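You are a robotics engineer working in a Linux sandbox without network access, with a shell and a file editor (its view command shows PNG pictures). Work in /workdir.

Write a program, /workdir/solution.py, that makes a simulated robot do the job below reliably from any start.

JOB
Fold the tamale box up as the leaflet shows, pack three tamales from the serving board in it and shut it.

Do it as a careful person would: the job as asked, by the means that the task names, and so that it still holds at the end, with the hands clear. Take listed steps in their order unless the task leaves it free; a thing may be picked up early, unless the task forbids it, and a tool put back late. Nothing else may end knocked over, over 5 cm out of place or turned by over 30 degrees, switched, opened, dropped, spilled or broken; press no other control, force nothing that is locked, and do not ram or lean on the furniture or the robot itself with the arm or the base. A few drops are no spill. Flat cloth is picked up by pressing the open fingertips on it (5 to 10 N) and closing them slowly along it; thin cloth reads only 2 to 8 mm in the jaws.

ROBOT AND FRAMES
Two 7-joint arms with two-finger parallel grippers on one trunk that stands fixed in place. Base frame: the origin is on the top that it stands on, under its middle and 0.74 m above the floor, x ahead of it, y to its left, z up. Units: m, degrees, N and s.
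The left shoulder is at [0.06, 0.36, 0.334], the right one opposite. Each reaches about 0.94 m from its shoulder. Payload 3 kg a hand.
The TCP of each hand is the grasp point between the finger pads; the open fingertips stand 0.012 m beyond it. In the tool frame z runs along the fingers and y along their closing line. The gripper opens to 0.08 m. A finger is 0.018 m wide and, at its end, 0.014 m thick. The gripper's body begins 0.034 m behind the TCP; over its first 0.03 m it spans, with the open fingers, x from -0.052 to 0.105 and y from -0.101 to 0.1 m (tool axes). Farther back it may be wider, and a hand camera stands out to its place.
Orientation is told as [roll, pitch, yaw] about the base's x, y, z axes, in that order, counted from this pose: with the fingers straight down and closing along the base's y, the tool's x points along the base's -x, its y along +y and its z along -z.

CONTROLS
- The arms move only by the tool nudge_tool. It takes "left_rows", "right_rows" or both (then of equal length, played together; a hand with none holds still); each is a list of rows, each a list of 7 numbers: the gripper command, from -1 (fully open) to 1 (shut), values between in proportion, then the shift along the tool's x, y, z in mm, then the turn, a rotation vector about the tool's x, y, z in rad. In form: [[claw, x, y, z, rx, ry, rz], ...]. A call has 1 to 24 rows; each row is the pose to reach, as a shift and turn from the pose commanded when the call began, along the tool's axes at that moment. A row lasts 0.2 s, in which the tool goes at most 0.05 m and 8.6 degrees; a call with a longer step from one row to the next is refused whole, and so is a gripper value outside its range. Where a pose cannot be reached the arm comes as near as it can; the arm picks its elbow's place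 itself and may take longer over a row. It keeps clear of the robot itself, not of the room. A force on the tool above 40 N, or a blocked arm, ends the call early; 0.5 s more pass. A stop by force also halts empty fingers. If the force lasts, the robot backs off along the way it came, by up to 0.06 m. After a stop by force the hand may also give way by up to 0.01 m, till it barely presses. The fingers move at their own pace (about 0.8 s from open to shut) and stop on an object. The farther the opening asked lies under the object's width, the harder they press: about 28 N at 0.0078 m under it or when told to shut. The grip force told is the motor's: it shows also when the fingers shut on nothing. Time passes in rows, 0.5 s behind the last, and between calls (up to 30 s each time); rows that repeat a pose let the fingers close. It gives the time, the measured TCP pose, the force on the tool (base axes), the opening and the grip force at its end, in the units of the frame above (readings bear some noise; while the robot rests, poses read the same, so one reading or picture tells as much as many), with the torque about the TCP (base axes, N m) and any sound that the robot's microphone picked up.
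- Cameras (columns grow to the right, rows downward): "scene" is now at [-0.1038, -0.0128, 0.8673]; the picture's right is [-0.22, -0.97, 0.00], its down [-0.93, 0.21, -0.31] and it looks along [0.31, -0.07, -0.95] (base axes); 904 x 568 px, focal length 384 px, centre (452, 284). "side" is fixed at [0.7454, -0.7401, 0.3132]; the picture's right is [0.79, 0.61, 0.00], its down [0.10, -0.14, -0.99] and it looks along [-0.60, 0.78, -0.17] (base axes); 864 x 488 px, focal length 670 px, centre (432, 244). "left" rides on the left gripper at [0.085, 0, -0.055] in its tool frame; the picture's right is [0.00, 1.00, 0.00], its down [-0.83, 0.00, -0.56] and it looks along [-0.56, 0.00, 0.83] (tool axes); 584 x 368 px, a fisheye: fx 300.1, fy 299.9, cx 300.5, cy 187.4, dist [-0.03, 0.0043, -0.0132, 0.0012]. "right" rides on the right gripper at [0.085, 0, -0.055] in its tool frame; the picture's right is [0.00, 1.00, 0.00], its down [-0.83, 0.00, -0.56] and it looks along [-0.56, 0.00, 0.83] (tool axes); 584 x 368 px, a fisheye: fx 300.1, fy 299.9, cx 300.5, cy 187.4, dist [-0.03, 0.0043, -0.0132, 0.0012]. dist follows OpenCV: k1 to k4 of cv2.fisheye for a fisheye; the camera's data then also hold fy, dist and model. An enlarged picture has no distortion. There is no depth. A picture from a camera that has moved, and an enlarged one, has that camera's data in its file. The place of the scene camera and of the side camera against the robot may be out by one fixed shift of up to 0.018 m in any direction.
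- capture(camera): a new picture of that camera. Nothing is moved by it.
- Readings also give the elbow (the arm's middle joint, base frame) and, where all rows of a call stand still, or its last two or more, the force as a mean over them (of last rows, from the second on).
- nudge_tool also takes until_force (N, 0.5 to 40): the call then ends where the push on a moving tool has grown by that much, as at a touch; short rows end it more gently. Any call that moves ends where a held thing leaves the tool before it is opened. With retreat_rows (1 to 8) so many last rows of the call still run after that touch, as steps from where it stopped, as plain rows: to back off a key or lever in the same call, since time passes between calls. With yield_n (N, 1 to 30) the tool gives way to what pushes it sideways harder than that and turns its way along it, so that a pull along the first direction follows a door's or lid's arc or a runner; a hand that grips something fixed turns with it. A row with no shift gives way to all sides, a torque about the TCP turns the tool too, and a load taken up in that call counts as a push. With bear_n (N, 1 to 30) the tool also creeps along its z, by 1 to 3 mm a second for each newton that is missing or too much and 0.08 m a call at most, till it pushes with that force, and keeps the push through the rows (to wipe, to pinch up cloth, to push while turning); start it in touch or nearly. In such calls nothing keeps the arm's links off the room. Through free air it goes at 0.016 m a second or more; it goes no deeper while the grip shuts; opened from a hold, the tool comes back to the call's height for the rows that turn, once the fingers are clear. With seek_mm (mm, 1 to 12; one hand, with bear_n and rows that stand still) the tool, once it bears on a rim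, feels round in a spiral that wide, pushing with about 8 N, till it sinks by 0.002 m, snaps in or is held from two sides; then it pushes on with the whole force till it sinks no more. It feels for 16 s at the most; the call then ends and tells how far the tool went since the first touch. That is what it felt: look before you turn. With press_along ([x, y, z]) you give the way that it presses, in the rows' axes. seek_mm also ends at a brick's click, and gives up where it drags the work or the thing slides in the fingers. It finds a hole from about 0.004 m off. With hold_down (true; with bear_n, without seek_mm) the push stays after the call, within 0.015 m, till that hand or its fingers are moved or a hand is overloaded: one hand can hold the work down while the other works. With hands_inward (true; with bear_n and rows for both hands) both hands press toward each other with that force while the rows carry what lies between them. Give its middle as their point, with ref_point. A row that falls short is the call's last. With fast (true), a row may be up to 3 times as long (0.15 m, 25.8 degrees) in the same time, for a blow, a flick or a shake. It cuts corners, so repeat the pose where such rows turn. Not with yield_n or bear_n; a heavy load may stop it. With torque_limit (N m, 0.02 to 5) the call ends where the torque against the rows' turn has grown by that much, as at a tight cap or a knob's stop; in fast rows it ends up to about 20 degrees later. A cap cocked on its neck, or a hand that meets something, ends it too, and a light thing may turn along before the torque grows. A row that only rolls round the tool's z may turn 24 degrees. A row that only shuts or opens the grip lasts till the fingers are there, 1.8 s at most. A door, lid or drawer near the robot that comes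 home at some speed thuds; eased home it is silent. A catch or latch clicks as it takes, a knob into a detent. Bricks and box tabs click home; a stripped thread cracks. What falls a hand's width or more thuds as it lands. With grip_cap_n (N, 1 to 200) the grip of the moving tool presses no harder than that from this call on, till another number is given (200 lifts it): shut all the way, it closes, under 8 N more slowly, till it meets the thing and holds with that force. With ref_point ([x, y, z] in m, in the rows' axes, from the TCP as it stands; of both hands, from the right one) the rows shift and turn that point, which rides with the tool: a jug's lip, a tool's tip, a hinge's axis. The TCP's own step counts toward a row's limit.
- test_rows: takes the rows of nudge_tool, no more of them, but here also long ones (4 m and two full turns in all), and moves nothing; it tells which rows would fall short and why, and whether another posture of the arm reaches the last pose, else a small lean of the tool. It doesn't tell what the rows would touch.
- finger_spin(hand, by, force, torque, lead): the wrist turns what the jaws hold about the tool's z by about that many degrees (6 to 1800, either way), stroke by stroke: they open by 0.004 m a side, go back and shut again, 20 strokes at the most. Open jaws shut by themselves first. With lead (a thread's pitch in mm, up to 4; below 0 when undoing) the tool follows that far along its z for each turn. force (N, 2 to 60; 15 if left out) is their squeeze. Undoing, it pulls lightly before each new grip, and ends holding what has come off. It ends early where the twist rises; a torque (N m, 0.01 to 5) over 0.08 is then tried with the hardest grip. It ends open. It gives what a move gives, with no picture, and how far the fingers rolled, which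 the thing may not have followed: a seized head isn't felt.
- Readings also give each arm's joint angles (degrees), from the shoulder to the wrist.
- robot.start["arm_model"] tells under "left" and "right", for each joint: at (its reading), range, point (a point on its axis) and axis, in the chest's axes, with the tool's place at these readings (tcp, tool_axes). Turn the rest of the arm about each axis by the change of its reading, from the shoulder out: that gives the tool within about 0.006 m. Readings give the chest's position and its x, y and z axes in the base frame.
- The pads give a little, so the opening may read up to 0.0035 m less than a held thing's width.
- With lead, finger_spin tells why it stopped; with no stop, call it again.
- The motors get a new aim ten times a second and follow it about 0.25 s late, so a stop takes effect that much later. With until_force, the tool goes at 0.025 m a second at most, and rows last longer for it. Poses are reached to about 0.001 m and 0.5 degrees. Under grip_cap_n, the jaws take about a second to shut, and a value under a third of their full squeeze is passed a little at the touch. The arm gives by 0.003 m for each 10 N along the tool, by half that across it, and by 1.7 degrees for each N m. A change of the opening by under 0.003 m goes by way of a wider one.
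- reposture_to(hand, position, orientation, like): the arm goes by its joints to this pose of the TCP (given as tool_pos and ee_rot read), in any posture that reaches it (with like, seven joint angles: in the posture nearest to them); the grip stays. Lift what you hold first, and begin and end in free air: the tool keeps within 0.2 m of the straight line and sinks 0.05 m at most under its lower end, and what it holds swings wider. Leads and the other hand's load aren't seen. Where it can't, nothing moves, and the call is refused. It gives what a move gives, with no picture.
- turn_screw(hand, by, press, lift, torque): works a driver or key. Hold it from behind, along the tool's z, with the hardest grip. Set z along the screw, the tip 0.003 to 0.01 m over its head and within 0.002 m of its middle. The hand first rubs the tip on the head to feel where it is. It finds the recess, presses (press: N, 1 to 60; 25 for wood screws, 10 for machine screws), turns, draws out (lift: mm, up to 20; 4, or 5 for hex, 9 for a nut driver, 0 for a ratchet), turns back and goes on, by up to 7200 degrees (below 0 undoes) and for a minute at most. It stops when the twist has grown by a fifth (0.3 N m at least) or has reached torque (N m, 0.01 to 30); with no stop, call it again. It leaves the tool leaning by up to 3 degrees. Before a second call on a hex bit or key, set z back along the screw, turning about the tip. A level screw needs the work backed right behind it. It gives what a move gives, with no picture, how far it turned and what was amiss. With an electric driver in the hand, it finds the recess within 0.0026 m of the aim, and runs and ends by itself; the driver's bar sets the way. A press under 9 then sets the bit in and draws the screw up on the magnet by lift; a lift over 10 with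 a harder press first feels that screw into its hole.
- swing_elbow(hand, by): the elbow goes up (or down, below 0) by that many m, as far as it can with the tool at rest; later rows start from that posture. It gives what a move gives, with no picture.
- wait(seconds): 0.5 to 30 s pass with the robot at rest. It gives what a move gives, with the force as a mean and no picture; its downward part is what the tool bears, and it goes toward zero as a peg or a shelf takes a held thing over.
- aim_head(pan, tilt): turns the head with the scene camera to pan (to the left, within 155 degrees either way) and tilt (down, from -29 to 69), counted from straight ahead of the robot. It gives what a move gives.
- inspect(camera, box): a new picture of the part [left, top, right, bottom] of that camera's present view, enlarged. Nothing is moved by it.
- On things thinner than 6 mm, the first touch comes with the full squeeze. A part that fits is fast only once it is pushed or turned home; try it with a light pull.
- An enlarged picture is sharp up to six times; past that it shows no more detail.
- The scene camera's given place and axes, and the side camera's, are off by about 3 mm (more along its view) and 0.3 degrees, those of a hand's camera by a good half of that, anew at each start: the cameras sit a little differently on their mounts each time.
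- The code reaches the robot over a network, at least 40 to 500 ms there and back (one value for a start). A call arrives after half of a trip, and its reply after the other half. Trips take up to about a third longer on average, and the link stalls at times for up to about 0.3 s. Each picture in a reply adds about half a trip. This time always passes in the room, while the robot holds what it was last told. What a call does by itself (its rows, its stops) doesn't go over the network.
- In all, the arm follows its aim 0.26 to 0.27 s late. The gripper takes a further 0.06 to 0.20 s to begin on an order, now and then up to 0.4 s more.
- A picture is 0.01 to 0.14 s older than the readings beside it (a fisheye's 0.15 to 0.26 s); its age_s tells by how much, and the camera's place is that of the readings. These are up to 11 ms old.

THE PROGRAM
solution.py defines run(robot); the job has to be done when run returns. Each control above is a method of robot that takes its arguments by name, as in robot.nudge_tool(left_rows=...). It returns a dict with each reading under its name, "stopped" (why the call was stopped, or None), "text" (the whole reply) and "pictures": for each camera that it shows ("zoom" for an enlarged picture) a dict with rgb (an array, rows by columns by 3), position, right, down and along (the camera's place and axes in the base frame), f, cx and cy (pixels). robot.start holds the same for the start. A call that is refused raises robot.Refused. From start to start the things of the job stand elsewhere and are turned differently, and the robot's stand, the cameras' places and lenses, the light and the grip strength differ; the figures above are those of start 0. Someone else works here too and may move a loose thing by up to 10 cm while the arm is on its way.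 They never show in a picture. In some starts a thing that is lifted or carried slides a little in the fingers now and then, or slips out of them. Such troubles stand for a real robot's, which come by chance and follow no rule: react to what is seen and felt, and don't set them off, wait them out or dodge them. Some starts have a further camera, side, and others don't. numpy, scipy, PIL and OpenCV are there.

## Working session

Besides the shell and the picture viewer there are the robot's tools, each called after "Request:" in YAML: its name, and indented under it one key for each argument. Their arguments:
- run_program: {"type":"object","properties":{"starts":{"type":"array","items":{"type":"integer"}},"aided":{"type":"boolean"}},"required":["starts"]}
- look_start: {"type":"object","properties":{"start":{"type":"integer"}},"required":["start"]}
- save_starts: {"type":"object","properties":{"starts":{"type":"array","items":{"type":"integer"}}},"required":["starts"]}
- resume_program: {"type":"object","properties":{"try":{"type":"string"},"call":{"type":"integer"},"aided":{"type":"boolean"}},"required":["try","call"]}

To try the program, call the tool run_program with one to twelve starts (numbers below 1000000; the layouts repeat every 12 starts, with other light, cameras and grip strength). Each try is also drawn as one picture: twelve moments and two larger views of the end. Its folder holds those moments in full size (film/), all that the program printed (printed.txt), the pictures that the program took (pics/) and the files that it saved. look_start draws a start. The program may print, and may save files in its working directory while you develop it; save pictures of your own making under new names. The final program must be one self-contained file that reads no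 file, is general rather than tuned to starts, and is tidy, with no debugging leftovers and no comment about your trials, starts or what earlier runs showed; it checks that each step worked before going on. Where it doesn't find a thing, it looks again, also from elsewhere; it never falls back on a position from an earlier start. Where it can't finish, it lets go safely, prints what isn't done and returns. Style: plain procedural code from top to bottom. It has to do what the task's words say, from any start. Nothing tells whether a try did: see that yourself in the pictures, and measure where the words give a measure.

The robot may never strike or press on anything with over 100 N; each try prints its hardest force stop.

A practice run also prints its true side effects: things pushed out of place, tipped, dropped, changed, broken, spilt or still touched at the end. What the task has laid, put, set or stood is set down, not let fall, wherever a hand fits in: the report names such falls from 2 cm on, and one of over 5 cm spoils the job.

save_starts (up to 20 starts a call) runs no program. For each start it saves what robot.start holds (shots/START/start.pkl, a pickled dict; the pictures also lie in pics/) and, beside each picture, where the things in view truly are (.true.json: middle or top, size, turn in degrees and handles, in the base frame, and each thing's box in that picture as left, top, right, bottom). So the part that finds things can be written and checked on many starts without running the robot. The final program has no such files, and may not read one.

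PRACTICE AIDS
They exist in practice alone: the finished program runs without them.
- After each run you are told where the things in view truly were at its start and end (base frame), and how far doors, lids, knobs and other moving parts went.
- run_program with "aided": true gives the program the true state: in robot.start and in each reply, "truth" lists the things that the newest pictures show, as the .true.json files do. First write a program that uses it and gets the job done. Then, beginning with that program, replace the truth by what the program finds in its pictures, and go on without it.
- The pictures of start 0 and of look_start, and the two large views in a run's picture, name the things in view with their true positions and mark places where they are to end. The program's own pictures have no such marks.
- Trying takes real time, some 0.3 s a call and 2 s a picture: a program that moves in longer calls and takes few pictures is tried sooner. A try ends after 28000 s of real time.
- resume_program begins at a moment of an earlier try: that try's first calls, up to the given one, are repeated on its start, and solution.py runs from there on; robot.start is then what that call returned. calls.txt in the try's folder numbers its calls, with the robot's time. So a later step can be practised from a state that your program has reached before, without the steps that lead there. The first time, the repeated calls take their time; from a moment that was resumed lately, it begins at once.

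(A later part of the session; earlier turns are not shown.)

```bash
cd /workdir; cat p/b_*.py
```

```text
# ---------------------------------------------------------------- the box as hinged panels, 3 mm thick

def symmetric(points):
    return points + [(-x, y) for x, y in points[::-1]]


def flipped(points, sign_x, sign_y=1):
    return [(sign_x * x, sign_y * y) for x, y in points]


SIDE = [(86.5, -70.7), (139.2, -70.7), (139.2, 70.7), (86.5, 70.7)]
EAR = [(89.2, 70.7), (137.4, 70.7), (137.4, 110.3), (127.3, 130.3), (89.2, 130.3)]
WING = [(82, 133.4), (90, 135.9), (99.5, 141.1), (109.6, 152.6), (117.7, 165.1), (126.5, 182.4), (126.5, 241.1),
        (82, 258.4)]
# name: (the panel it hangs on, the point of its crease nearest to the origin, its outline in the flat blank)
PANELS = {
    'floor': (None, (0, 74), symmetric([(86.5, -74), (86.5, 74)])),
    'far': ('floor', (86.5, 0), SIDE),
    'near': ('floor', (-86.5, 0), flipped(SIDE, -1)),
    'far_front_ear': ('far', (0, -70.7), flipped(EAR, 1, -1)),
    'near_front_ear': ('near', (0, -70.7), flipped(EAR, -1, -1)),
    'far_back_ear': ('far', (0, 70.7), EAR),
    'near_back_ear': ('near', (0, 70.7), flipped(EAR, -1)),
    'front': ('floor', (0, -74), symmetric([(86.5, -127.1), (86.5, -74)])),
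    'rim': ('front', (0, -127.1), symmetric([(83, -133.9), (83, -127.1)])),
    'inner': ('rim', (0, -133.9), symmetric([(81.1, -184.4), (82.9, -133.9)])),
    'back': (None, (0, 74), symmetric([(86.5, 74), (86.5, 127)])),
    'lid': ('back', (0, 127), symmetric([(82.4, 127), (82.4, 265.2)])),
    'far_wing': ('lid', (82, 0), WING),
    'near_wing': ('lid', (-82, 0), flipped(WING, -1)),
    'flap': ('lid', (0, 265.2), symmetric([(76.5, 265.2), (65.5, 309.4)])),
}


def build_model():
    """The panels' bounding planes, and marks along the borders of their faces with the normals and panel of each."""
    planes = np.tile([0, 0, 1.0, -3], (len(PANELS), 10, 1))
    planes[:, 1] = 0, 0, -1, 0
    marks = []
    for k, (_, _, outline) in enumerate(PANELS.values()):
        corners = np.c_[outline, np.zeros(len(outline))]
        for j, (a, b) in enumerate(zip(corners, np.roll(corners, 1, 0))):
            normal = unit(np.cross(b - a, Z))
            normal *= np.sign(normal @ (a - corners.mean(0)))
            planes[k, j + 2] = *normal, -normal @ a
            count = max(1, int(np.linalg.norm(b - a) / 5))
            for x, y, _ in a + np.outer(shares(count) - 0.5 / count, b - a):
                on_tab = y < -184 and 27 < abs(x) < 68
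                marks += [(x, y, z, *normal, 0, 0, z / 1.5 - 1, k) for z in (0, 3) if not on_tab]
    marks = np.array(marks)
    beyond = np.c_[marks[:, :2] + 0.8 * marks[:, 3:5], np.full(len(marks), 1.5), np.ones(len(marks))]
    is_cut = ((planes @ beyond.T).max(1) > 0).all(0)
    return planes, marks[:, :3], marks[:, 3:6], marks[:, 6:9], marks[:, 9].astype(int), is_cut


PLANES, MARKS, EDGE_NORMALS, FACE_NORMALS, OWNER, IS_CUT = build_model()


def frames(box):
    """The rotations and shifts that take the panels from the flat blank to their places."""
    found = {}
    for name, (parent, crease, _) in PANELS.items():
        R, t = found[parent] if parent else box_frame(box)
        pivot = np.array([*crease, 1.5])
        turn = rot(unit(np.cross(pivot, Z)), box[name])
        found[name] = R @ turn, t + R @ (pivot - turn @ pivot)
    return [np.array(values) for values in zip(*found.values())]


def turned(R, vectors):
    return np.einsum('nij,nj->ni', R[OWNER], vectors)


def placed(panels):
    return turned(panels[0], MARKS) + panels[1][OWNER]


def hanging_on(name):
    """The numbers of a panel and of all that hang on it."""
    children = [child for child, (parent, _, _) in PANELS.items() if parent == name]
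    return [list(PANELS).index(name)] + [k for child in children for k in hanging_on(child)]


def first_hit(panels, eye, points):
    """Where the rays from an eye through points first meet the card: 1 is at the point, inf is never."""
    R, t = panels
    normals = np.einsum('kij,kpj->kpi', R, PLANES[..., :3])
    height = dot(normals, (eye - t)[:, None]) + PLANES[..., 3]
    rate = normals @ (points - eye).T
    crossing = -height[..., None] / np.where(np.abs(rate) < 1e-9, 1e-9, rate)
    enter, leave = np.where(rate < 0, crossing, 0).max(1), np.where(rate >= 0, crossing, np.inf).min(1)
    return np.where(enter < leave, enter, np.inf).min(0)


# ---------------------------------------------------------------- pictures

MAST = [((22, 0, 0), (22, 0, 25), 52), ((5, 0, 140), (62, 0, 140), 31), ((15, 0, 20), (15, 0, 140), 25),
        ((10, 0, 140), (-110, 0, 600), 22)]


def robot_capsules(camera):
    """Capsules (end, end, radius) round the parts of the robot that can hide something from a camera."""
    parts = list(MAST)
    for hand in 'LF':
        joints = chain(hand, np.array(reading(hand, 'joint angles')))[2]
        p, R = measured(hand)
        half = opening(hand) / 2
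        parts += [(joints[1] * [1, 1, 0] - 30 * X, joints[1], 95), (joints[1], joints[3], 90)]
        parts += [(p + R @ [0, s * (half + 7), 5], p + R @ [0, s * (half + 20), -35], 17) for s in (-1, 1)]
        if hand != camera:
            parts += [(joints[3], joints[5], 95), (joints[5], p - 150 * R[:, 2], 62),
                      (p + R @ [0, -75, -70], p + R @ [0, 75, -70], 44),
                      (p + R @ [-35, 0, -65], p + R @ [85, 0, -65], 28)]
    return parts


def hidden(view, points):
    distance = np.linalg.norm(points - view.eye, axis=-1)
    ray = (points - view.eye) / distance[..., None]
    covered = np.zeros(distance.shape, bool)
    for a, b, radius in view.capsules:
        a, b = a - view.eye, np.subtract(b, a)
        along = ray @ b
        near = a + np.clip(((ray @ a) * along - a @ b) / np.maximum(b @ b - along ** 2, 1e-6), 0, 1)[..., None] * b
        covered |= np.linalg.norm(near - np.clip(dot(near, ray), 0, distance)[..., None] * ray, axis=-1) < radius
    return covered


def correct(view):
    """Sets a view's eye and axes from the picture's data and what is known of its camera's seat."""
    error, data = S.seats[view.camera], view.data
    view.eye = 1000 * S.M @ data['position'] + view.mount @ error[:3]
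    view.axes = rot(view.mount @ error[3:], 1) @ S.M @ np.array([data['right'], data['down'], data['along']]).T


def make_view(camera, data):
    """A picture with three layers: light, redness, and tint (1 on card, 0 on grey things and on the board)."""
    r, g, b = np.log(cv2.GaussianBlur(data['rgb'].astype(np.float32), (0, 0), 0.7) + 4).transpose(2, 0, 1)
    warm, red, lit = r - b, cv2.GaussianBlur(r + b - 2 * g, (0, 0), 1), g >= min(np.log(35), np.median(g))
    grey = lit & (np.abs(warm - np.percentile(warm[lit], 25)) < 0.04)
    warm, red = warm - np.median(warm[grey]), red - np.median(red[grey])
    view = SimpleNamespace(camera=camera, data=data, capsules=robot_capsules(camera), light=g, red=red,
                           mount=np.eye(3) if camera == 'S' else measured(camera)[1],
                           tint=np.clip((warm - 8 * np.maximum(red - 0.01, 0)) / 0.39, 0, 1.3))
    correct(view)
    return view


def pixels(view, points):
    d, data = (points - view.eye) @ view.axes, view.data
    if data.get('model') == 'fisheye':
        off = np.hypot(d[..., 0], d[..., 1]) + 1e-9
        angle = np.arctan2(off, d[..., 2])
        scale = np.where(angle < 1.05, angle * np.polyval([*data['dist'][::-1], 1], angle ** 2), 1e3) / off
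    else:
        scale = 1 / np.maximum(d[..., 2], 1e-3)
    return d[..., :2] * scale[..., None] * [data['f'], data.get('fy', data['f'])] + [data['cx'], data['cy']]


def sample(view, layer, points):
    """A layer's values at a table of points; nan outside the picture."""
    if not points.size:
        return np.zeros(points.shape[:2])
    uv = np.clip(pixels(view, points), -9, 9999).astype(np.float32)
    return cv2.remap(layer, uv[..., 0], uv[..., 1], cv2.INTER_LINEAR, borderValue=np.nan)


def look(camera):
    """A new view from a hand's camera, or the whole view of the scene camera ('S')."""
    name = S.arm.get(camera, 'scene')
    return make_view(camera, S.robot.capture(camera=name)['pictures'][name])


def close_look(point=None):
    """An enlarged view from the scene camera, of the box unless a point is given."""
    if point is None:
        marks = placed(frames(S.box))
        point = (marks.min(0) + marks.max(0)) / 2
    size = np.array(S.scene.data['rgb'].shape[1::-1])
    half = np.minimum(S.scene.data['f'] * np.array([0.36, 0.252]), size / 2)
    middle = np.clip(pixels(S.scene, np.array(point, float)), half, size - half)
    reply = S.robot.inspect(camera='scene', box=[int(v) for v in (*(middle - half), *(middle + half))])
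    return make_view('S', reply['pictures']['zoom'])


# ---------------------------------------------------------------- fitting the model to pictures

def silhouette(view, panels, margin, among=True):
    """The marks on the box's outline in a view: their numbers, their places and the way out from each."""
    points = placed(panels)
    ray = unit(points - view.eye)
    edge, face = turned(panels[0], EDGE_NORMALS), turned(panels[0], FACE_NORMALS)
    out = unit(np.cross(np.cross(edge, face), ray))
    out *= np.sign(dot(out, edge + face))[:, None]
    keep = np.flatnonzero(among & (dot(edge, ray) * dot(face, ray) < 0))
    for gap in (0.6, margin):
        keep = keep[np.isinf(first_hit(panels, view.eye, points[keep] + gap * out[keep]))]
    keep = keep[~hidden(view, points[keep])]
    return keep, points[keep], out[keep]


def edge_offsets(view, points, out, span):
    """For each point: how far out the card's tint ends, how clearly (nan outside the picture) and how noisily."""
    pixel = np.linalg.norm(points - view.eye, axis=1) / view.data['f']
    step = np.maximum(0.5 * pixel, span / 16)
    ticks = np.outer(step, np.arange(-22, 23))
    line = points[:, None] + ticks[..., None] * out[:, None]
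    side = np.cross(out, unit(points - view.eye))[:, None]
    tint = np.mean([sample(view, view.tint, line + s * side) for s in (-1.5, 0, 1.5)], axis=0)
    seen, tint = np.isfinite(tint).all(1), np.nan_to_num(tint)
    weights = enumerate((0.3, 0.3, 0.2, 0.12, 0.08), 1)
    drop = sum(weight * (tint[:, 5 - k:40 - k] - tint[:, 5 + k:40 + k]) for k, weight in weights)
    best = np.argmax((drop * np.exp(-0.5 * (ticks[:, 5:-5] / span) ** 2))[:, 1:-1], axis=1) + 1
    a, b, c = (drop[np.arange(len(best)), best + k] for k in (-1, 0, 1))
    offset = step * (best - 17 + np.clip(0.5 * (a - c) / np.minimum(a - 2 * b + c, -1e-6), -1, 1))
    return offset, np.where(seen, np.clip((b - 0.18) / 0.2, 0, 1), np.nan), np.hypot(0.4, 0.4 * pixel)


def fit(views, guess, spread, spans=(8, 5, 3, 2, 2), cameras=''):
    """Fits the box's values named in spread (how far each may be off), and the seats of the cameras named.

    Returns the box, and the share of its outline in sight that the pictures confirm.
    """
    box = dict(guess)
    seats = [v for camera in cameras for v in [10 if camera == 'S' else 1.5] * 3 + [0.3 if camera == 'S' else 0.2] * 3]
    loose = np.array([*spread.values(), *seats], float)
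    for span in spans:
        panels = frames(box)
        rates = np.stack([placed(frames({**box, k: box[k] + 0.1})) - placed(panels) for k in spread], axis=2) / 0.1
        rows = []
        for view in views:
            keep, points, out = silhouette(view, panels, span + 1)
            by_seat = -np.c_[out @ view.mount, np.radians(np.cross(points - view.eye, out)) @ view.mount]
            by_value = np.einsum('ni,nik->nk', out, rates[keep])
            rows.append(np.column_stack([*edge_offsets(view, points, out, span), by_value,
                                         *(by_seat * (camera == view.camera) for camera in cameras)]))
        rows = np.vstack(rows)
        rows = rows[np.isfinite(rows[:, 1])]
        (offset, clear, noise), slopes = rows[:, :3].T, rows[:, 3:]
        moved = np.array([*(box[k] - guess[k] for k in spread), *(v for camera in cameras for v in S.seats[camera])])
        change = np.zeros(len(loose))
        for _ in range(6):
            weight = 0.2 * clear / noise ** 2 / (1 + ((offset - slopes @ change) / (noise + span / 2.5)) ** 2) ** 2
            change = np.linalg.solve(slopes.T * weight @ slopes + np.diag(loose ** -2),
                                     slopes.T @ (weight * offset) - moved / loose ** 2)
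        for k, value in zip(spread, change):
            box[k] += value
        for camera, value in zip(cameras, change[len(spread):].reshape(-1, 6)):
            S.seats[camera] = S.seats[camera] + value
        for view in views:
            correct(view)
    agree = (np.abs(offset - slopes @ change) < 1 + noise) & (clear > 0.5)
    return box, agree.sum() / max(len(agree), 50)


def level_grid(x, y, z, reach, cell):
    ticks = np.arange(-reach, reach + 1, cell, dtype=float)
    return np.stack(np.broadcast_arrays(x + ticks[None], y + ticks[:, None], z), axis=2)


def search(view, box, reach, turn):
    """The box shifted and turned to where its outline best covers the card-coloured part of a view from above."""
    cell, half = 4, 360
    grid = level_grid(box['x'], box['y'], 0, half + reach, cell)
    card = np.nan_to_num(np.clip((sample(view, view.tint, grid) - 0.55) / 0.2, -0.4, 1)) * ~hidden(view, grid)
    found = []
    for yaw in box['yaw'] + np.arange(-turn, turn + 1, 3):
        points = placed(frames({**box, 'yaw': yaw}))
        shadow = view.eye + (points - view.eye) * view.eye[2] / (view.eye[2] - points[:, 2:])
        shadow = np.int32(16 * (shadow[:, :2] - [box['x'], box['y']] + half) / cell)
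        shape = np.zeros((2 * half // cell + 1,) * 2, np.float32)
        for k in range(len(PANELS)):
            cv2.fillConvexPoly(shape, cv2.convexHull(shadow[OWNER == k]), 1, shift=4)
        shape = cv2.erode(shape, np.ones((2, 2)))
        shape = 2.5 * shape - 1.5 * cv2.dilate(shape, np.ones((11, 11)))
        _, score, _, (u, v) = cv2.minMaxLoc(cv2.matchTemplate(np.float32(card), shape, cv2.TM_CCORR))
        found.append((score, box['x'] + cell * u - reach, box['y'] + cell * v - reach, yaw))
    return {**box, **dict(zip(POSE, max(found)[1:]))}


def evidence(views, box, name):
    """How well a panel and those that hang on it match the pictures, by their outline and their cut edges."""
    panels = frames(box)
    moving = np.isin(OWNER, hanging_on(name))
    cut = moving & IS_CUT & (MARKS[:, 2] > 0)
    middles = (placed(panels) - 1.5 * turned(panels[0], FACE_NORMALS))[cut]
    along = turned(panels[0], np.cross(EDGE_NORMALS, Z))[cut]
    total = 0
    for view in views:
        distance = np.linalg.norm(middles - view.eye, axis=1)
        across = np.cross(along, unit(middles - view.eye))
        shown = (first_hit(panels, view.eye, middles) > 1 - 7 / distance) & ~hidden(view, middles)
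        light = sample(view, view.light, middles[:, None] + unit(across)[:, None] * np.linspace(-2.5, 2.5, 7)[:, None])
        total += np.nansum(shown * np.linalg.norm(across, axis=1) * (np.minimum(np.ptp(light, axis=1), 0.45) - 0.2))
        _, points, out = silhouette(view, panels, 4, moving)
        tint = sample(view, view.tint, points[:, None] + out[:, None] * np.array([[-3], [-1.5], [1.5], [3]]))
        total += 0.4 * np.nansum(np.minimum(tint, 1) @ [0.5, 0.5, -0.5, -0.5] - 0.3)
    return total


def scan(views, box, **angles):
    """The box with some creases set to those of the given angles that the pictures bear out best."""
    choices = [{**box, **dict(zip(angles, values))} for values in itertools.product(*angles.values())]
    return max(choices, key=lambda choice: evidence(views, choice, next(iter(angles))))


def find_leaflet(views):
    """Middle (x, y) and yaw of the foot of the leaflet's face, or None if it does not stand ahead of the robot."""
    t = np.linspace(0.04, 0.96, 12)
    border = np.array([(u, 0) for u in np.linspace(-195, 195, 24)] + [(u, 297 * v) for u in (-210, 210) for v in t])
    inward = np.repeat([[0, 1], [1, 0], [-1, 0]], [24, 12, 12], axis=0)
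    face = np.array([Y, [0.451, 0, 0.893]])
    best = 360, 200, 0
    for counts, sizes, gap in (((24, 20, 15), (5, 8, 2), 6), ((5, 5, 5), (1.5, 3, 0.7), 3),
                               ((4, 3, 4), (0.5, 1.5, 0.25), 1.8)):
        xs, ys, yaws = (value + size * np.arange(-n, n + 1) for value, n, size in zip(best, counts, sizes))
        spots = np.stack(np.meshgrid(xs, ys, [0]), axis=-1).reshape(-1, 1, 3)
        found = []
        for yaw in yaws:
            inner, outer = (spots + (border + s * gap * inward) @ face @ rot(Z, yaw).T for s in (1, -1))
            steps = [sample(view, view.light, inner) - sample(view, view.light, outer) for view in views]
            scores = np.nan_to_num(np.clip(steps, -0.1, 0.2)).mean((0, 2))
            found.append((scores.max(), *spots[np.argmax(scores), 0, :2], yaw))
        score, *best = max(found)
    return best if score > 0.038 else None


def yellow(view, points):
    return np.float32(np.nan_to_num(np.clip(-sample(view, view.red, points), 0.09, 0.22), nan=0.09))


def find_tamales(view, x, y, reach):
    """Up to three tamales round a place, as (x, y, yaw): yellow bars, less red than what lies round them."""
    cell, half = 2, 70
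    table = yellow(view, level_grid(x, y, 23, half + reach, cell))
    local = level_grid(0, 0, 0, half, cell)
    yaws, scores = np.arange(-90, 90, 3), []
    for yaw in yaws:
        across, along, _ = np.abs(local @ rot(Z, yaw)).transpose(2, 0, 1)
        distance = np.hypot(across, np.maximum(along - 35, 0))
        bar, ring = distance < 18, (distance >= 18) & (distance < 27)
        scores.append(cv2.matchTemplate(table, np.float32(bar / bar.sum() - ring / ring.sum()), cv2.TM_CCORR))
    best, spots = np.max(scores, axis=0), level_grid(x, y, 23, reach, cell)
    found = []
    while len(found) < 3 and best.max() > 0.04:
        v, u = np.unravel_index(np.argmax(best), best.shape)
        yaw = yaws[np.argmax([score[v, u] for score in scores])]
        found.append((*spots[v, u, :2], yaw))
        across, along, _ = np.abs((spots - spots[v, u]) @ rot(Z, yaw)).transpose(2, 0, 1)
        best[(across < 30) & (along < 85)] = 0
    return found


def fit_tamale(views, x, y, yaw):
    """Middle, yaw and tilt of the tamale near a place, and how clearly it shows so in the poorer of two views."""
    inner = [(s, t, 0) for s in (-15, 0, 15) for t in np.linspace(-35, 35, 6)] + [(0, t, 0) for t in (-48, 48)] * 2
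    outer = [(s, t, 0) for s in (-22, 22) for t in np.linspace(-35, 35, 6)] + [(0, t, 0) for t in (-58, 58)] * 2
    weights = np.r_[np.ones(len(inner)) / len(inner), -np.ones(len(outer)) / len(outer)]
    draw, middle, spread = np.random.default_rng(0), [x, y, 28, yaw, 0], np.diag([10, 10, 16, 14, 24]) ** 2
    for _ in range(14):
        poses = draw.multivariate_normal(middle, spread, 2000)
        axes = Rotation.from_euler('ZX', poses[:, 3:], degrees=True).as_matrix()
        points = poses[:, None, :3] + np.array(inner + outer) @ axes.transpose(0, 2, 1)
        scores = np.array([yellow(view, points) @ weights for view in views])
        best = np.argsort(scores.sum(0))[-120:]
        middle, spread = poses[best].mean(0), np.cov(poses[best].T)
    return middle, scores[:, best].mean(1).min()
```

```bash
cd /workdir; cat p/c_*.py; cat p/z_spy.py
```

```text
# ---------------------------------------------------------------- keeping track of the box

def measure(views, guess, creases=(), off=15, **spread):
    """The box near a guess with the named creases at the angles seen, and the share of its outline confirmed."""
    def refined(box, *free):
        return fit(views, box, dict(x=5, y=5, yaw=2, **spread, **dict.fromkeys(free, 3)), spans=(6, 3, 2, 2))

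    box = fit(views, guess, dict(x=off, y=off, yaw=off / 3, **spread), spans=(off - 1, 0.6 * off, 5, 3))[0]
    for crease in creases:
        choices = box, scan(views, box, **{crease: np.arange(-20, 131, 3)})
        box = max((refined(choice, crease) for choice in choices), key=lambda result: result[1])[0]
    return refined(box, *creases)


def confirmed(views, box):
    """The share of a box's outline that the views confirm."""
    return fit(views, box, dict(x=0.5), spans=(3,))[1]


def find_box(views, creases=(), reach=120, turn=30):
    """As measure, searching round about in the first view if the box is not plainly where it was."""
    def near(guess):
        return measure(views, guess, creases, **(dict(floor=6) if guess['floor'] else {}))

    guesses, bend = [S.box], S.box['back'] - S.box['floor']
    if 'lid' in creases:
        guesses = [{**S.box, 'back': back, 'lid': lid} for back, lid in LID_STATES]
    elif 15 < bend < 60:
        guesses = [{**S.box, 'floor': 0, 'back': bend}, {**S.box, 'floor': -bend, 'back': 0}]
    found = [near(guess) for guess in guesses]
    if max(share for _, share in found) < 0.7:
        found += [near(search(views[0], guess, reach, turn)) for guess in guesses]
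    return max(found, key=lambda result: result[1])


def follow_slip(*creases):
    """Measures the held box, and how it now lies in the fingers."""
    views = [close_look(), look('L'), look('F')]
    hold, wanted = S.hold, box_pose()
    if S.box['up'] < 20:
        box = measure(views, S.box, creases, 4)[0]
        return S.box.update({crease: box[crease] for crease in creases})
    guesses = [{**S.box, 'up': S.box['up'] - drop, 'pitch': S.box['pitch'] - droop}
               for drop, droop in ((0, 0), (10, 6), (10, -6), (20, 12), (26, 0))]
    found = [measure(views, guess, creases, up=10, pitch=8) for guess in guesses]
    box, share = max(found, key=lambda result: result[1])
    if share < 0.3:
        raise Trouble('the box does not lie in the fingers as it should')
    S.box.update({crease: box[crease] for crease in creases})
    if abs(box['pitch'] - S.box['pitch']) > 3.5 or abs(box['up'] - S.box['up']) > 6:
        hold['lean_y'] += box['pitch'] - S.box['pitch']
        S.box = box
        _, hold['y'], height = tip(S.aim[hold['hand']])
        hold['r'] = min(height - 1.5, 52)
        carry(wanted)
    if hold['r'] > 42:
        raise Trouble('the box has slid to the tips of the fingers')


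def locate(*creases):
    """Finds the box and the angles of the creases named. If it is not seen, it looks again from elsewhere."""
    if S.hold:
        return follow_slip(*creases)
    box, share = find_box([close_look()], creases)
    if share < 0.5:
        clear_hands()
        box, share = find_box([look('S')], creases, 220, 45)
        box, share = measure([close_look(box_frame(box)[1])], box, creases)
    if share < 0.5:
        move(F=[pose(300, -60, 330, 90)], settle=1)
        box, share = find_box([look('F'), look('S')], creases, 220, 45)
        aside('F')
    if share < 0.4:
        raise Unfinished('the box is not to be seen')
    S.box = box


def has_moved(hand):
    """Looks once more from a hand that is about to touch the box, and notes the new place if it has moved."""
    views = [close_look(), look(hand)]
    box, share = find_box(views)
    if share < max(0.5, confirmed(views, S.box) + 0.2) or is_near(box['x'], box['y'], box['yaw'], 4, 2.5):
        return False
    S.box = box
    return True


def confirm_place(hand):
    if has_moved(hand):
        raise Trouble('the box is no longer where it was')


def is_near(x, y, yaw, distance, angle):
    return np.hypot(S.box['x'] - x, S.box['y'] - y) < distance and abs(S.box['yaw'] - yaw) < angle


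def find_blank():
    """Finds the flat blank with the scene camera, and sets the work frame by the way that it lies."""
    for pan in (None, 30, -30):
        if pan:
            S.last = S.robot.aim_head(pan=pan, tilt=69)
        set_mirror(1)
        S.scene = look('S')
        box = search(S.scene, {**dict.fromkeys((*POSE, *PANELS), 0.0), 'x': 200}, 280, 180)
        if abs(box['yaw']) > 90:
            set_mirror(-1)
            S.scene = make_view('S', S.scene.data)
            box.update(y=-box['y'], yaw=(360 - box['yaw']) % 360 - 180)
        S.box = box
        S.box, share = measure([close_look()], box)
        if share > 0.5:
            return
    raise Unfinished('the blank is not to be seen')


def look_around():
    """Views of the table from the scene camera and from four places of the hands."""
    views = [close_look(), look('L')]
    for goal in (pose(300, -150, 320, 90), pose(330, 20, 320, 170)):
        move(F=[goal], settle=1)
        views.append(look('F'))
    move(F=[pose(330, -260, 300, 30)])
    move(L=[pose(360, 60, 340, -170)], settle=1)
    views.append(look('L'))
    move(L=[pose(470, 380, 340, -60)], settle=1)
    return views


def calibrate(views):
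    """Learns from views of the blank how the cameras sit. It tells whether all views agree."""
    seen = find_box(views[:1])[0]
    box = fit(views[1:], seen, dict(x=30, y=30, yaw=5), spans=(25, 18, 12, 8, 5, 3))[0]
    S.seats['S'][:2] += [box['x'] - seen['x'], box['y'] - seen['y']]
    correct(views[0])
    S.box = fit(views, box, dict(x=20, y=20, yaw=5), spans=(6, 4, 3, 2, 2, 2), cameras='SLF')[0]
    return all(confirmed([view], S.box) > 0.5 for view in (views[0], views[3], views[4]))


def push_leaflet(x, y, yaw, distance):
    def finger(ahead, z):
        p, R = pose(ahead, 0, z, 0, -20)
        return rot(Z, yaw) @ p + [x, y, 0], rot(Z, yaw) @ R, OPEN

    move(F=[pose(300, 40, 260, 60), finger(-30, 110), finger(-20, 18)], step=25, settle=1)
    move(F=[finger(distance - 1, 18)], step=4, settle=2)
    move(F=[finger(distance - 25, 22), finger(distance - 40, 110), pose(300, 40, 240, 20)], step=25)
    move(F=[pose(330, -260, 300, 30)])


def survey():
    """Finds the blank, calibrates the cameras on it, and pushes the leaflet back a little if it is in the way."""
    move(**{hand: [(np.r_[S.aim[hand][0][:2], 345], S.aim[hand][1])] for hand in 'LF'})
    move(L=[pose(470, 380, 340, -60)], F=[pose(470, -380, 340, 60)], settle=1)
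    find_blank()
    first = None
    for _ in range(5):
        S.seats = {camera: np.zeros(6) for camera in 'SLF'}
        views = look_around()
        if not calibrate(views):
            continue
        leaflet = find_leaflet(views[:4])
        if not leaflet:
            break
        x, y, yaw = leaflet
        first = first or x
        foot = min(x - (end - y) * np.tan(np.radians(yaw)) for end in (60, 260))
        distance = min(41 - (x - first), 372 - foot)
        if distance < 12:
            break
        push_leaflet(x, y, yaw, distance)
    else:
        raise Unfinished('the views of the table do not agree')
    move(L=[pose(330, 20, 300, -20), pose(280, 0, 130, -20)])
    go('L', pose(280, 20, 130, -20, 10), 25)
    aside('L')
    move(F=[pose(250, -60, 200, 20), pose(170, 70, 100, 20)])
    go('F', pose(170, 70, 100, 20), 20)
    locate()



# ================================================================ PRACTICE WRAPPER (not part of the final program)
import pickle, sys, time, copy, traceback
exec(open('/workdir/v/truth.py').read())
W = SimpleNamespace(truth={}, T=None, looks=[], states=[], seen={}, say=print, step='survey', notes=[])
RESUME = None
def log(*a): open('log.txt', 'a').write(' '.join(map(str, a)) + '\n')
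def print(*a): log('PRINT', *a); W.say(f"[{S.last['t']:.0f}]", *a)
class Spy:
    def __init__(s, robot): s.r = robot; s.Refused = robot.Refused; s.start = {'arm_model': pickle.load(open('/workdir/shots/0/start.pkl', 'rb'))['arm_model'], **robot.start}; s.note(robot.start)
    def note(s, r):
        tr = r.get('truth')
        if not tr: return
        W.fresh = {t['name'] for t in tr}
        for t in tr: W.truth[t['name']] = t
        W.tam = [t for t in tr if t['name'] == 'tamale']
    def __getattr__(s, name):
        def call(**kw):
            try: r = getattr(s.r, name)(**kw)
            except s.Refused as e: log('   REFUSED', name, str(e)[:120]); raise
            s.note(r)
            if r.get('stopped') and 'as much as was asked' not in r['stopped']: log('   STOP', r['stopped'][8:110])
            for k in r:
                if 'out of reach' in k: log('   SHORT', k[:5], str(r[k])[:120])
            if r.get('heard'): log('   HEARD', r['heard'][:60])
            return r
        return call
def true_box(exact=False):
    return truth_of([t for t in W.truth.values() if not exact or t['name'] in W.fresh or t['name'] == 'tamale box'], S.mirror, truth_of(W.truth.values(), S.mirror, exact=False), exact) if 'tamale box' in W.truth else None
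def short(k): return k.replace('near', 'N').replace('far', 'F').replace('_front_ear', 'fe').replace('_back_ear', 'be').replace('_wing', 'w')
def state():
    T = true_box()
    if not T: return ''
    out = [f'{short(k)}={T[k]:.0f}' for k in PANELS if abs(T[k]) > 1.5 and (abs(T[k] - W.seen.get(k, 0)) > 1.5)]
    W.seen.update({k: T[k] for k in PANELS if abs(T[k] - W.seen.get(k, 0)) > 1.5})
    for k in ('box leaflet', 'serving board'):
        if k in W.truth:
            c = 1000 * np.array(W.truth[k]['centre'])
            if np.abs(c - W.seen.setdefault(k, c)).max() > 1.5: out.append(f'MOVED {k} {r1(c - W.seen[k])}'); W.seen[k] = c
    for t in getattr(W, 'tam', []):
        c = 1000 * np.array(t['centre']) * [1, S.mirror, 1]; old = W.seen.setdefault('tams', [])
        if c[2] < 30 and c[1] < -125 and not any(np.abs(c - o).max() < 3 for o in old): old.append(c); out.append('TAM ' + i3(c))
    return ' '.join(out) + f" box={T['x']:.0f},{T['y']:.0f},{T['yaw']:.0f}" + (f" up={T['up']:.0f}" if T['up'] > 2 else '') + (f" tilt={T['tilt']}" if T['tilt'] else '')
def caller():
    f = sys._getframe(2)
    while f.f_code.co_name in ('move_one', 'grip', 'move', 'go', 'aside', 'lift', 'carry', 'spied_move', 'spied_go'): f = f.f_back
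    return f'{f.f_code.co_name}:{f.f_lineno}'
def i3(v): return ','.join(f'{x:.0f}' for x in v)
_move, _go, _make_view, _locate, _has_moved, _measure, _find_tamales, _find_leaflet, _achieve, _run, _calibrate = move, go, make_view, locate, has_moved, measure, find_tamales, find_leaflet, achieve, run, calibrate
def spied_move(**kw):
    tag = caller()
    try: _move(**kw)
    finally: log(f"{tag} t={S.last['t']:.0f}", *[f"{h}={i3(tip(measured(h)))} f={i3(force(h))} w={opening(h):.1f}" for h in 'LF' if kw.get(h)], '|', state())
def spied_go(hand, goal, elbow):
    tag = caller(); like = joints_for(hand, goal, elbow)
    try: _go(hand, goal, elbow)
    finally:
        q = np.array(reading(hand, 'joint angles'))
        log(f"{tag} t={S.last['t']:.0f} go {hand}", f'POSTURE {i3(like)} is {i3(q)}' if np.abs(q - like).max() > 15 else '', '|', state())
move, go = spied_move, spied_go
def make_view(camera, data):
    W.looks.append(dict(tag=W.step, pics={camera: {**data, 'rgb': cv2.imencode('.png', data['rgb'])[1]}}, truth=list(W.truth.values()), tam=getattr(W, 'tam', []), m=S.mirror, box=dict(S.box), seats=copy.deepcopy(S.seats), t=S.last['t'], hold=copy.copy(S.hold),
                        q={h: np.array(reading(h, 'joint angles')) for h in 'LF'}, tool={h: measured(h) for h in 'LF'}, w={h: opening(h) for h in 'LF'}))
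    return _make_view(camera, data)
def versus(box, creases=()):
    T = true_box(True)
    if not T: return 'at ' + r1([box[k] for k in POSE]) + ' ' + ' '.join(f'{short(k)}={box[k]:.0f}' for k in creases)
    if box['floor']:
        R, t = frames(box); c = R[0] @ [0, 0, 1.5] + t[0]
        return f"tipped={-box['floor']:.0f}({T['tilt']}) back={box['back']:.0f} err " + r1([c[0] - T['x'], c[1] - T['y'], box['yaw'] - T['yaw'], c[2] - 1.5 - T['up']]) + ' ' + ' '.join(f'{short(k)}={box[k]:.0f}({T[k]:.0f})' for k in creases)
    return 'err ' + r1([box[k] - T[k] for k in POSE[:5 if S.hold else 3]]) + ' ' + ' '.join(f'{short(k)}={box[k]:.0f}({T[k]:.0f})' for k in creases)
def measure(views, guess, creases=(), off=15, **spread):
    t = time.process_time(); box, share = _measure(views, guess, creases, off, **spread)
    log(f"   measure #{len(W.looks) - 1} {''.join(v.camera for v in views)} share={share:.2f}", versus(box, creases), f'cpu={time.process_time() - t:.1f}'); return box, share
def calibrate(views):
    ok = _calibrate(views); log('   calibrate', ok, versus(S.box), r1(S.seats['S'])); return ok
def has_moved(hand):
    r = _has_moved(hand)
    if r: print('(moved)', W.step)
    return r
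def find_leaflet(views):
    r = _find_leaflet(views); log('   leaflet', r and r1(r)); return r
def find_tamales(view, *a):
    r = _find_tamales(view, *a); log(f'   tamales #{len(W.looks) - 1}', *map(i3, r), '| true', *[i3([1000 * t['centre'][0], 1000 * S.mirror * t['centre'][1], (S.mirror * t['yaw'] + 90) % 180 - 90, 1000 * t['centre'][2]]) for t in getattr(W, 'tam', [])]); return r
_fit_tamale = fit_tamale
def fit_tamale(*a):
    r = _fit_tamale(*a); log('   fit', r1(r[0]), round(r[1], 3)); return r
def achieve(what, step, least):
    W.step = what; log('==', what, f"t={S.last['t']}")
    W.states.append((what, S.last['t'], copy.deepcopy({k: v for k, v in vars(S).items() if k not in ('robot', 'last')}))); W.states[-1][2]['scene'] = SimpleNamespace(**{**vars(S.scene), 'light': 0, 'red': 0, 'tint': 0, 'data': {**S.scene.data, 'rgb': np.zeros((*S.scene.data['rgb'].shape[:2], 0))}})
    _achieve(what, step, least)
def run(robot):
    global survey
    if RESUME:
        what, t, saved = [s for s in pickle.load(open(f'/workdir/runs/{RESUME[0]}/states.pkl', 'rb')) if s[0] == RESUME[1]][0]
        del STEPS[:[s[0] for s in STEPS].index(what)]
        if len(RESUME) > 2: del STEPS[RESUME[2]:]
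        def survey(): vars(S).update(saved)
    try: _run(Spy(robot))
    except Exception: log(traceback.format_exc()); W.say(traceback.format_exc()[-700:])
    finally:
        pickle.dump(W.looks, open('looks.pkl', 'wb')); pickle.dump(W.states, open('states.pkl', 'wb'))
        W.seen = {}; log('END', state())
```

```bash
cd /workdir; cat p/d_*.py
```

```text
# ---------------------------------------------------------------- ways of handling the card

def slide_blank(x, y, yaw):
    """Drags the flat blank to a place under F's open fingertips."""
    for _ in range(7):
        if is_near(x, y, yaw, 9, 11):
            return
        shift = 1.1 * np.array([x - S.box['x'], y - S.box['y'], 0])
        shift *= min(1, 70 / np.linalg.norm(shift))
        turn = np.clip(2.5 * (yaw - S.box['yaw']), -25, 25)
        B, origin = box_frame(S.box)
        wish = (B.T @ ([170, 80, 0] - shift / 2 - origin))[:2]
        spots = np.clip(wish, [-100, -65], [100, 65]), np.clip(wish, [-50, -125], [50, 200])
        spot = B @ [*min(spots, key=lambda p: np.linalg.norm(p - wish)), 0] + origin

        def hand(t, z):
            return (*pose(*(spot + t * shift + z * Z), 20 + (t - 0.5) * turn), OPEN)

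        move(F=[shifted(S.aim['F'], z=5), hand(0, 75)], step=25, settle=1)
        if has_moved('F'):
            continue
        move(F=[hand(0, 13)], step=25, settle=2)
        move(F=[hand(0, 0)], step=2.5, settle=3)
        move(F=[hand(t, 0) for t in shares(4)], step=4.5, turn=3, settle=2)
        place((*(origin + shift / 1.1)[:2], S.box['yaw'] + turn / 4))
        lift('F', 75)
        locate()
    raise Trouble('the blank does not slide to its place')


def rest_on(hand, x, y, *angles):
    """Sets a hand's fingertips on the card, to hold it down."""
    confirm_place(hand)
    move_one(hand, [against([x, y, 12], [Z], *angles)], step=25, settle=2)
    move_one(hand, [against([x, y, 2], [Z], *angles)], step=2.5, settle=1)


def bear(hand, newtons):
    """Presses down with a hand."""
    for _ in range(3):
        miss = newtons - force(hand)[2]
        if abs(miss) < 3:
            return
        move_one(hand, [shifted(S.aim[hand], z=-np.clip(miss / 3, -3, 7.5))], step=2.5, settle=3)


def skim_table(hand, beside):
    """Feels for the table beside the card. It returns the height at which the fingertips just clear it."""
    move_one(hand, [beside(12)], step=18, settle=1)
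    move_one(hand, [beside(3)], step=3, settle=2)
    offset = (tip(measured(hand)) - tip(beside(3)))[2]
    move_one(hand, [beside(-0.6 - offset)], step=0.6, settle=2, may_stop=True)
    return 0.7 - min(offset, 1) / 2


def raise_panel(hand, name, y, width, first, last, push, upright, over=None, slack=0):
    """Raises a side wall or wing while the other hand holds the card down.

    The fingertips push on its edge and lift it by friction, then get under it and push it up to the angle
    upright, and from there down to the angle over. The hand's angles go from first to last on the way.
    """
    hinge = np.array([PANELS[name][1][0], y, 0])
    out = X * np.sign(hinge[0])

    def edge(distance, z):
        angles = first + np.subtract(last, first) * np.clip(1 - distance / (width - 6), 0, 1)
        return against(hinge + distance * out + z * Z, [out, Z], *angles)

    def on_face(angle, r=width - 15):
        c, n = cs(angle)
        return against(hinge + out * (r * c + 1.5 * n) + Z * (1.5 + r * n - 1.5 * c), [n * out - c * Z], *last)

    low = skim_table(hand, lambda z: edge(width + 5, z))
    bear('F' if hand == 'L' else 'L', 23)
    if S.box[name] < 20:
        aim = width - push / 3
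        move_one(hand, [edge(width + 5, low)] * 2 + [edge(aim, low)], step=1, settle=3)
        for _ in range(3):
            miss = push - out @ force(hand)
            if miss < 1.5:
                break
            aim -= min(miss / 2.2, 4)
            move_one(hand, [edge(aim, low)], step=1.2, settle=2)
        slid = np.clip(out @ (tip(measured(hand)) - tip(edge(width, 0))) + 0.5, -7, 7)
        place(box_pose() + [*(rot(Z, S.box['yaw']) @ out * slid)[:2], 0, 0, 0])
        aim -= slid
        move_one(hand, [edge(aim - width * (1 - cs(a)[0]) - a / 18, low + (width - 4) * cs(a)[1])
                        for a in range(3, 58, 3)], settle=1)
        move_one(hand, [edge(0.9 * width, 0.85 * width), edge(width + 3, 0.55 * width)], step=6)
    move_one(hand, [edge(width + 3, 6)], step=6, settle=1)
    path = [edge(0.88 * width, 7), edge(0.72 * width, 0.385 * width), edge(0.5 * width, 0.52 * width)]
    move_one(hand, path + [edge(0.55 * width / np.tan(np.radians(a)), 0.55 * width) for a in (75, upright)],
             step=4, settle=2)
    if over:
        move_one(hand, [on_face(128 + (over - 128) * t, width - 15 + slack * t) for t in np.linspace(0, 1, 5)],
                 step=2.5, settle=2)
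        if slack:
            move_one(hand, [shifted(S.aim[hand], z=-4)], step=1.5, settle=2)
        path = [on_face(a) for a in (140, 120, 100, 80, 65)] + [edge(0.5 * width, width + 25)]
    else:
        path = [edge(0.2 * width, 0.62 * width), edge(0.75 * width, width), edge(0.8 * width, width + 25)]
    move_one(hand, path, step=8, settle=1)


def on_wall(hold, out=0, **changes):
    """The pose of a hold on the far wall: y along it, r up it, and leaning inward with it by lean."""
    h = SimpleNamespace(**{**hold, **changes})
    c, n = cs(h.lean)
    p, R = pose(86.5 + out - h.r * n, h.y, 1.5 + h.r * c, -90 if h.hand == 'L' else 90, -h.lean, h.lean_y)
    B, origin = (values[0] for values in frames(S.box))
    return B @ p + origin, B @ R


def pinch(hand, y, r, lean, lean_y, elbow, out=0, width=50, enter=None, hover=(0, 0)):
    """Takes the far wall between the fingers, coming down on it at enter and moving along it to y."""
    enter = enter or y
    hold = dict(hand=hand, thing='box', y=y, r=r, lean=lean, lean_y=lean_y, enter=enter)

    def closing(gap):
        """The jaws stand a slanting wall up as they close, and the hand rises with it."""
        slant = min(max(90 + lean - S.box['far'], 0), np.degrees(np.arcsin(np.clip((gap - 3) / (52 - r), 0, 1))))
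        return (*shifted(on_wall(hold, out * gap / width), z=r * (cs(lean - slant)[0] - cs(lean)[0])), claw(gap))

    grip(hand, claw(width))
    go(hand, shifted(on_wall(hold, out, y=enter, r=80, lean_y=lean_y - 8), *hover), elbow)
    confirm_place(hand)
    move_one(hand, [on_wall(hold, out, y=enter, r=70, lean_y=lean_y - 4),
                    on_wall(hold, out, y=enter, r=r + 8, lean_y=lean_y - 4), closing(width)], step=14, settle=1)
    move_one(hand, [closing(gap) for gap in np.linspace(width, 24, 4)[1:]], settle=2)
    move_one(hand, [closing(gap) for gap in range(20, -1, -4)], settle=4)
    for _ in range(3):
        if opening(hand) > 4.5 and force(hand)[2] > 4:
            hold['r'] += 3
            move_one(hand, [on_wall(hold)], settle=3)
    if not 1.2 < opening(hand) < 7.5:
        raise Trouble('the far wall is not between the fingers')
    S.hold = hold
    S.box['far'] = 90 + lean


def carry(goal, lean=None, partner=None, count=6, **options):
    """Takes the held box to a pose and its far wall to a lean. Partner gives L's pose for each share of the way."""
    hold, start = S.hold, box_pose()
    goal, leans = np.array([*goal, 0, 0][:5]), (hold['lean'], hold['lean'] if lean is None else lean)
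    paths = {'L': [], 'F': []}
    for t in shares(count):
        place(start + t * (goal - start))
        hold['lean'] = leans[0] + t * (leans[1] - leans[0])
        paths[hold['hand']].append(on_wall(hold))
        if partner:
            paths['L'].append(partner(t))
    S.box['far'] = 90 + hold['lean']
    move(**paths, step=10, turn=3 if partner else 4, settle=2, **options)


def above(x, y, yaw):
    """A pose over a place that F can reach, so high that the box clears the board even if it slides in the fingers."""
    return max(x, 210), y, yaw, OVER_BOARD


def hoist():
    carry(above(*box_pose()[:3]))
    follow_slip()


def set_down(x, y, yaw):
    """Carries the held box level and clear of the board to a place, and lowers it."""
    carry((*box_pose()[:3], OVER_BOARD))
    carry(above(x, y, yaw))
    carry((x, y, yaw))


def release():
    """Lets the far wall go and takes the hand aside."""
    hold, S.hold = S.hold, None
    move_one(hold['hand'], [(*on_wall(hold, 10 * t), claw(60 * t)) for t in shares(4)], settle=2)
    way_out = dict(y=hold['enter'], lean_y=hold['lean_y'] - (hold['y'] - hold['enter']) / 20)
    move_one(hold['hand'], [on_wall(hold, 10, r=r, **way_out) for r in (40, 85)], step=15)
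    aside(hold['hand'])


def rock(angle):
    """Tips the held tray about the crease of its back wall, till its floor slopes by an angle."""
    path = []
    for change in [(angle + S.box['floor']) / 6] * 6:
        S.box.update(floor=S.box['floor'] - change, back=S.box['back'] - change)
        path.append(on_wall(S.hold))
    S.box['floor'] = -angle
    move_one(S.hold['hand'], path, step=10, turn=4, settle=2)


def bring_tray(x, y, yaw, on_lid=False):
    """Takes the tray to a place by its far wall, unless it is there. It is lifted where the board is in the way."""
    if not S.hold:
        if is_near(x, y, yaw, 10, 4) and on_lid == bool(S.box['floor']):
            return
        if S.box['floor']:
            go('L', pose(*FARTHER_ASIDE), 30)
        if S.box['y'] > 30:
            pinch('L', 0, 30, 0, S.box['floor'], 20)
        else:
            pinch('F', -45, 24, 0, -4, 45)
        if S.box['floor']:
            rock(0)
        if S.box['y'] < -55:
            hoist()
    if S.box['up']:
        set_down(x, y, yaw)
    else:
        carry((x, y, yaw))
    if on_lid:
        go('L', pose(*FARTHER_ASIDE), 30)
        rock(S.box['back'])
    release()
    clear_hands()
    locate()


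def fold_back_ear(hand, wall, gap, angles, elbow):
    """Sweeps a back ear round its crease with the shut fingers, till it lies against its wall."""
    side = 1 if wall == 'far' else -1

    def post(a, height=16, gap=0):
        c, n = cs(S.box[wall] - max(0, a - 90) / 6)
        up, inward = np.array([side * c, 0, n]), np.array([-side * n, 0, c])
        c, n = cs(a)
        along, face = c * Y + n * inward, n * Y - c * inward
        return against([side * 86.5, 71, 1.5] + height * up + 40 * along + (1.5 + gap) * face, [face], *angles)

    grip(hand, SHUT)
    go(hand, post(0, 95, gap), elbow)
    move_one(hand, [post(0, 26, gap)], step=15)
    move_one(hand, [post(a, np.interp(a, [0, 60], [26, 16])) for a in range(0, 181, 15)], step=6, settle=2)
    move_one(hand, [post(a) for a in (155, 130, 105, 80)] + [post(70, 40), post(70, 95)], step=14)


def fold_front_ear(side, start, angles, elbow):
    """Sweeps a front ear round its crease with the outside of one of F's open fingers."""
    def post(x, y, z):
        p, R = at(side * x, -y, z, *angles)
        return p + side * 27 * R[:, 1], R

    def arc(a):
        radius = min(42, 57 - a / 8)
        return post(86.5 - radius * cs(a)[1], 71 + radius * cs(a)[0], 18 + min(a, 90) / 5)

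    grip('F', claw(40))
    go('F', post(start, 108, 90), elbow)
    move(F=[post(start, 108, 90), post(start, 108, 14)], step=15)
    move(F=[arc(a) for a in range(0, 61, 15)], step=6)
    move(F=[arc(a) for a in np.linspace(75, 112, 7)], step=7, settle=2)
    move(F=[arc(a) for a in (93, 74, 55, 37)] + [shifted(arc(27), z=65)], step=14)


def withdraw(hand):
    """Opens a hand that is at the work a little, draws it back along its fingers and lifts it."""
    p, R = S.aim[hand] = measured(hand)
    if np.linalg.norm(placed(frames(S.box)) - p, axis=1).min() < 70 or p[2] < 70:
        grip(hand, min(S.grip[hand], claw(opening(hand) + 12)), may_stop=True)
        move_one(hand, [(p - 60 * R[:, 2], R)], step=8, may_stop=True)
    p, R = S.aim[hand]
    if p[2] < 130:
        move_one(hand, [(np.r_[p[:2], 130], R)], step=15, may_stop=True)


def clear_hands():
    """Takes both hands from the work to their places aside."""
    away = [hand for hand in 'LF' if np.linalg.norm(S.aim[hand][0] - pose(*ASIDE[hand])[0]) > 5]
    for hand in away:
        with suppress(Trouble):
            withdraw(hand)
    for hand in away:
        if hand == 'F' and S.aim[hand][0][1] > 40:
            go('F', pose(220, 10, 130, 50, 5), 35)
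        aside(hand)


def lay_tamale(height):
    """Lowers the held tamale till it rests on something, and lets it go."""
    p, R = S.aim['L']
    for _ in range(3):
        move(L=[(np.r_[p[:2], height + 12], R)], step=5, settle=2, until_force=8)
        if not S.last['stopped'] or force('L')[2] > 2:
            break
    S.hold = None
    grip('L', claw(41), 3)


def let_go():
    """Sets down what is held and takes the hands away, as far as that can be done."""
    for _ in range(3):
        try:
            if S.hold and S.hold['thing'] == 'tamale':
                lay_tamale(8)
            if S.hold:
                other = 'F' if S.hold['hand'] == 'L' else 'L'
                withdraw(other)
                aside(other)
                if S.box['up']:
                    set_down(*WINGS_PLACE)
                elif S.box['y'] > 80:
                    carry((205, 130, 8))
                release()
            return clear_hands()
        except Trouble as trouble:
            print(f'While letting go: {trouble}.')
        finally:
            if not S.hold:
                place(box_pose()[:3])
```

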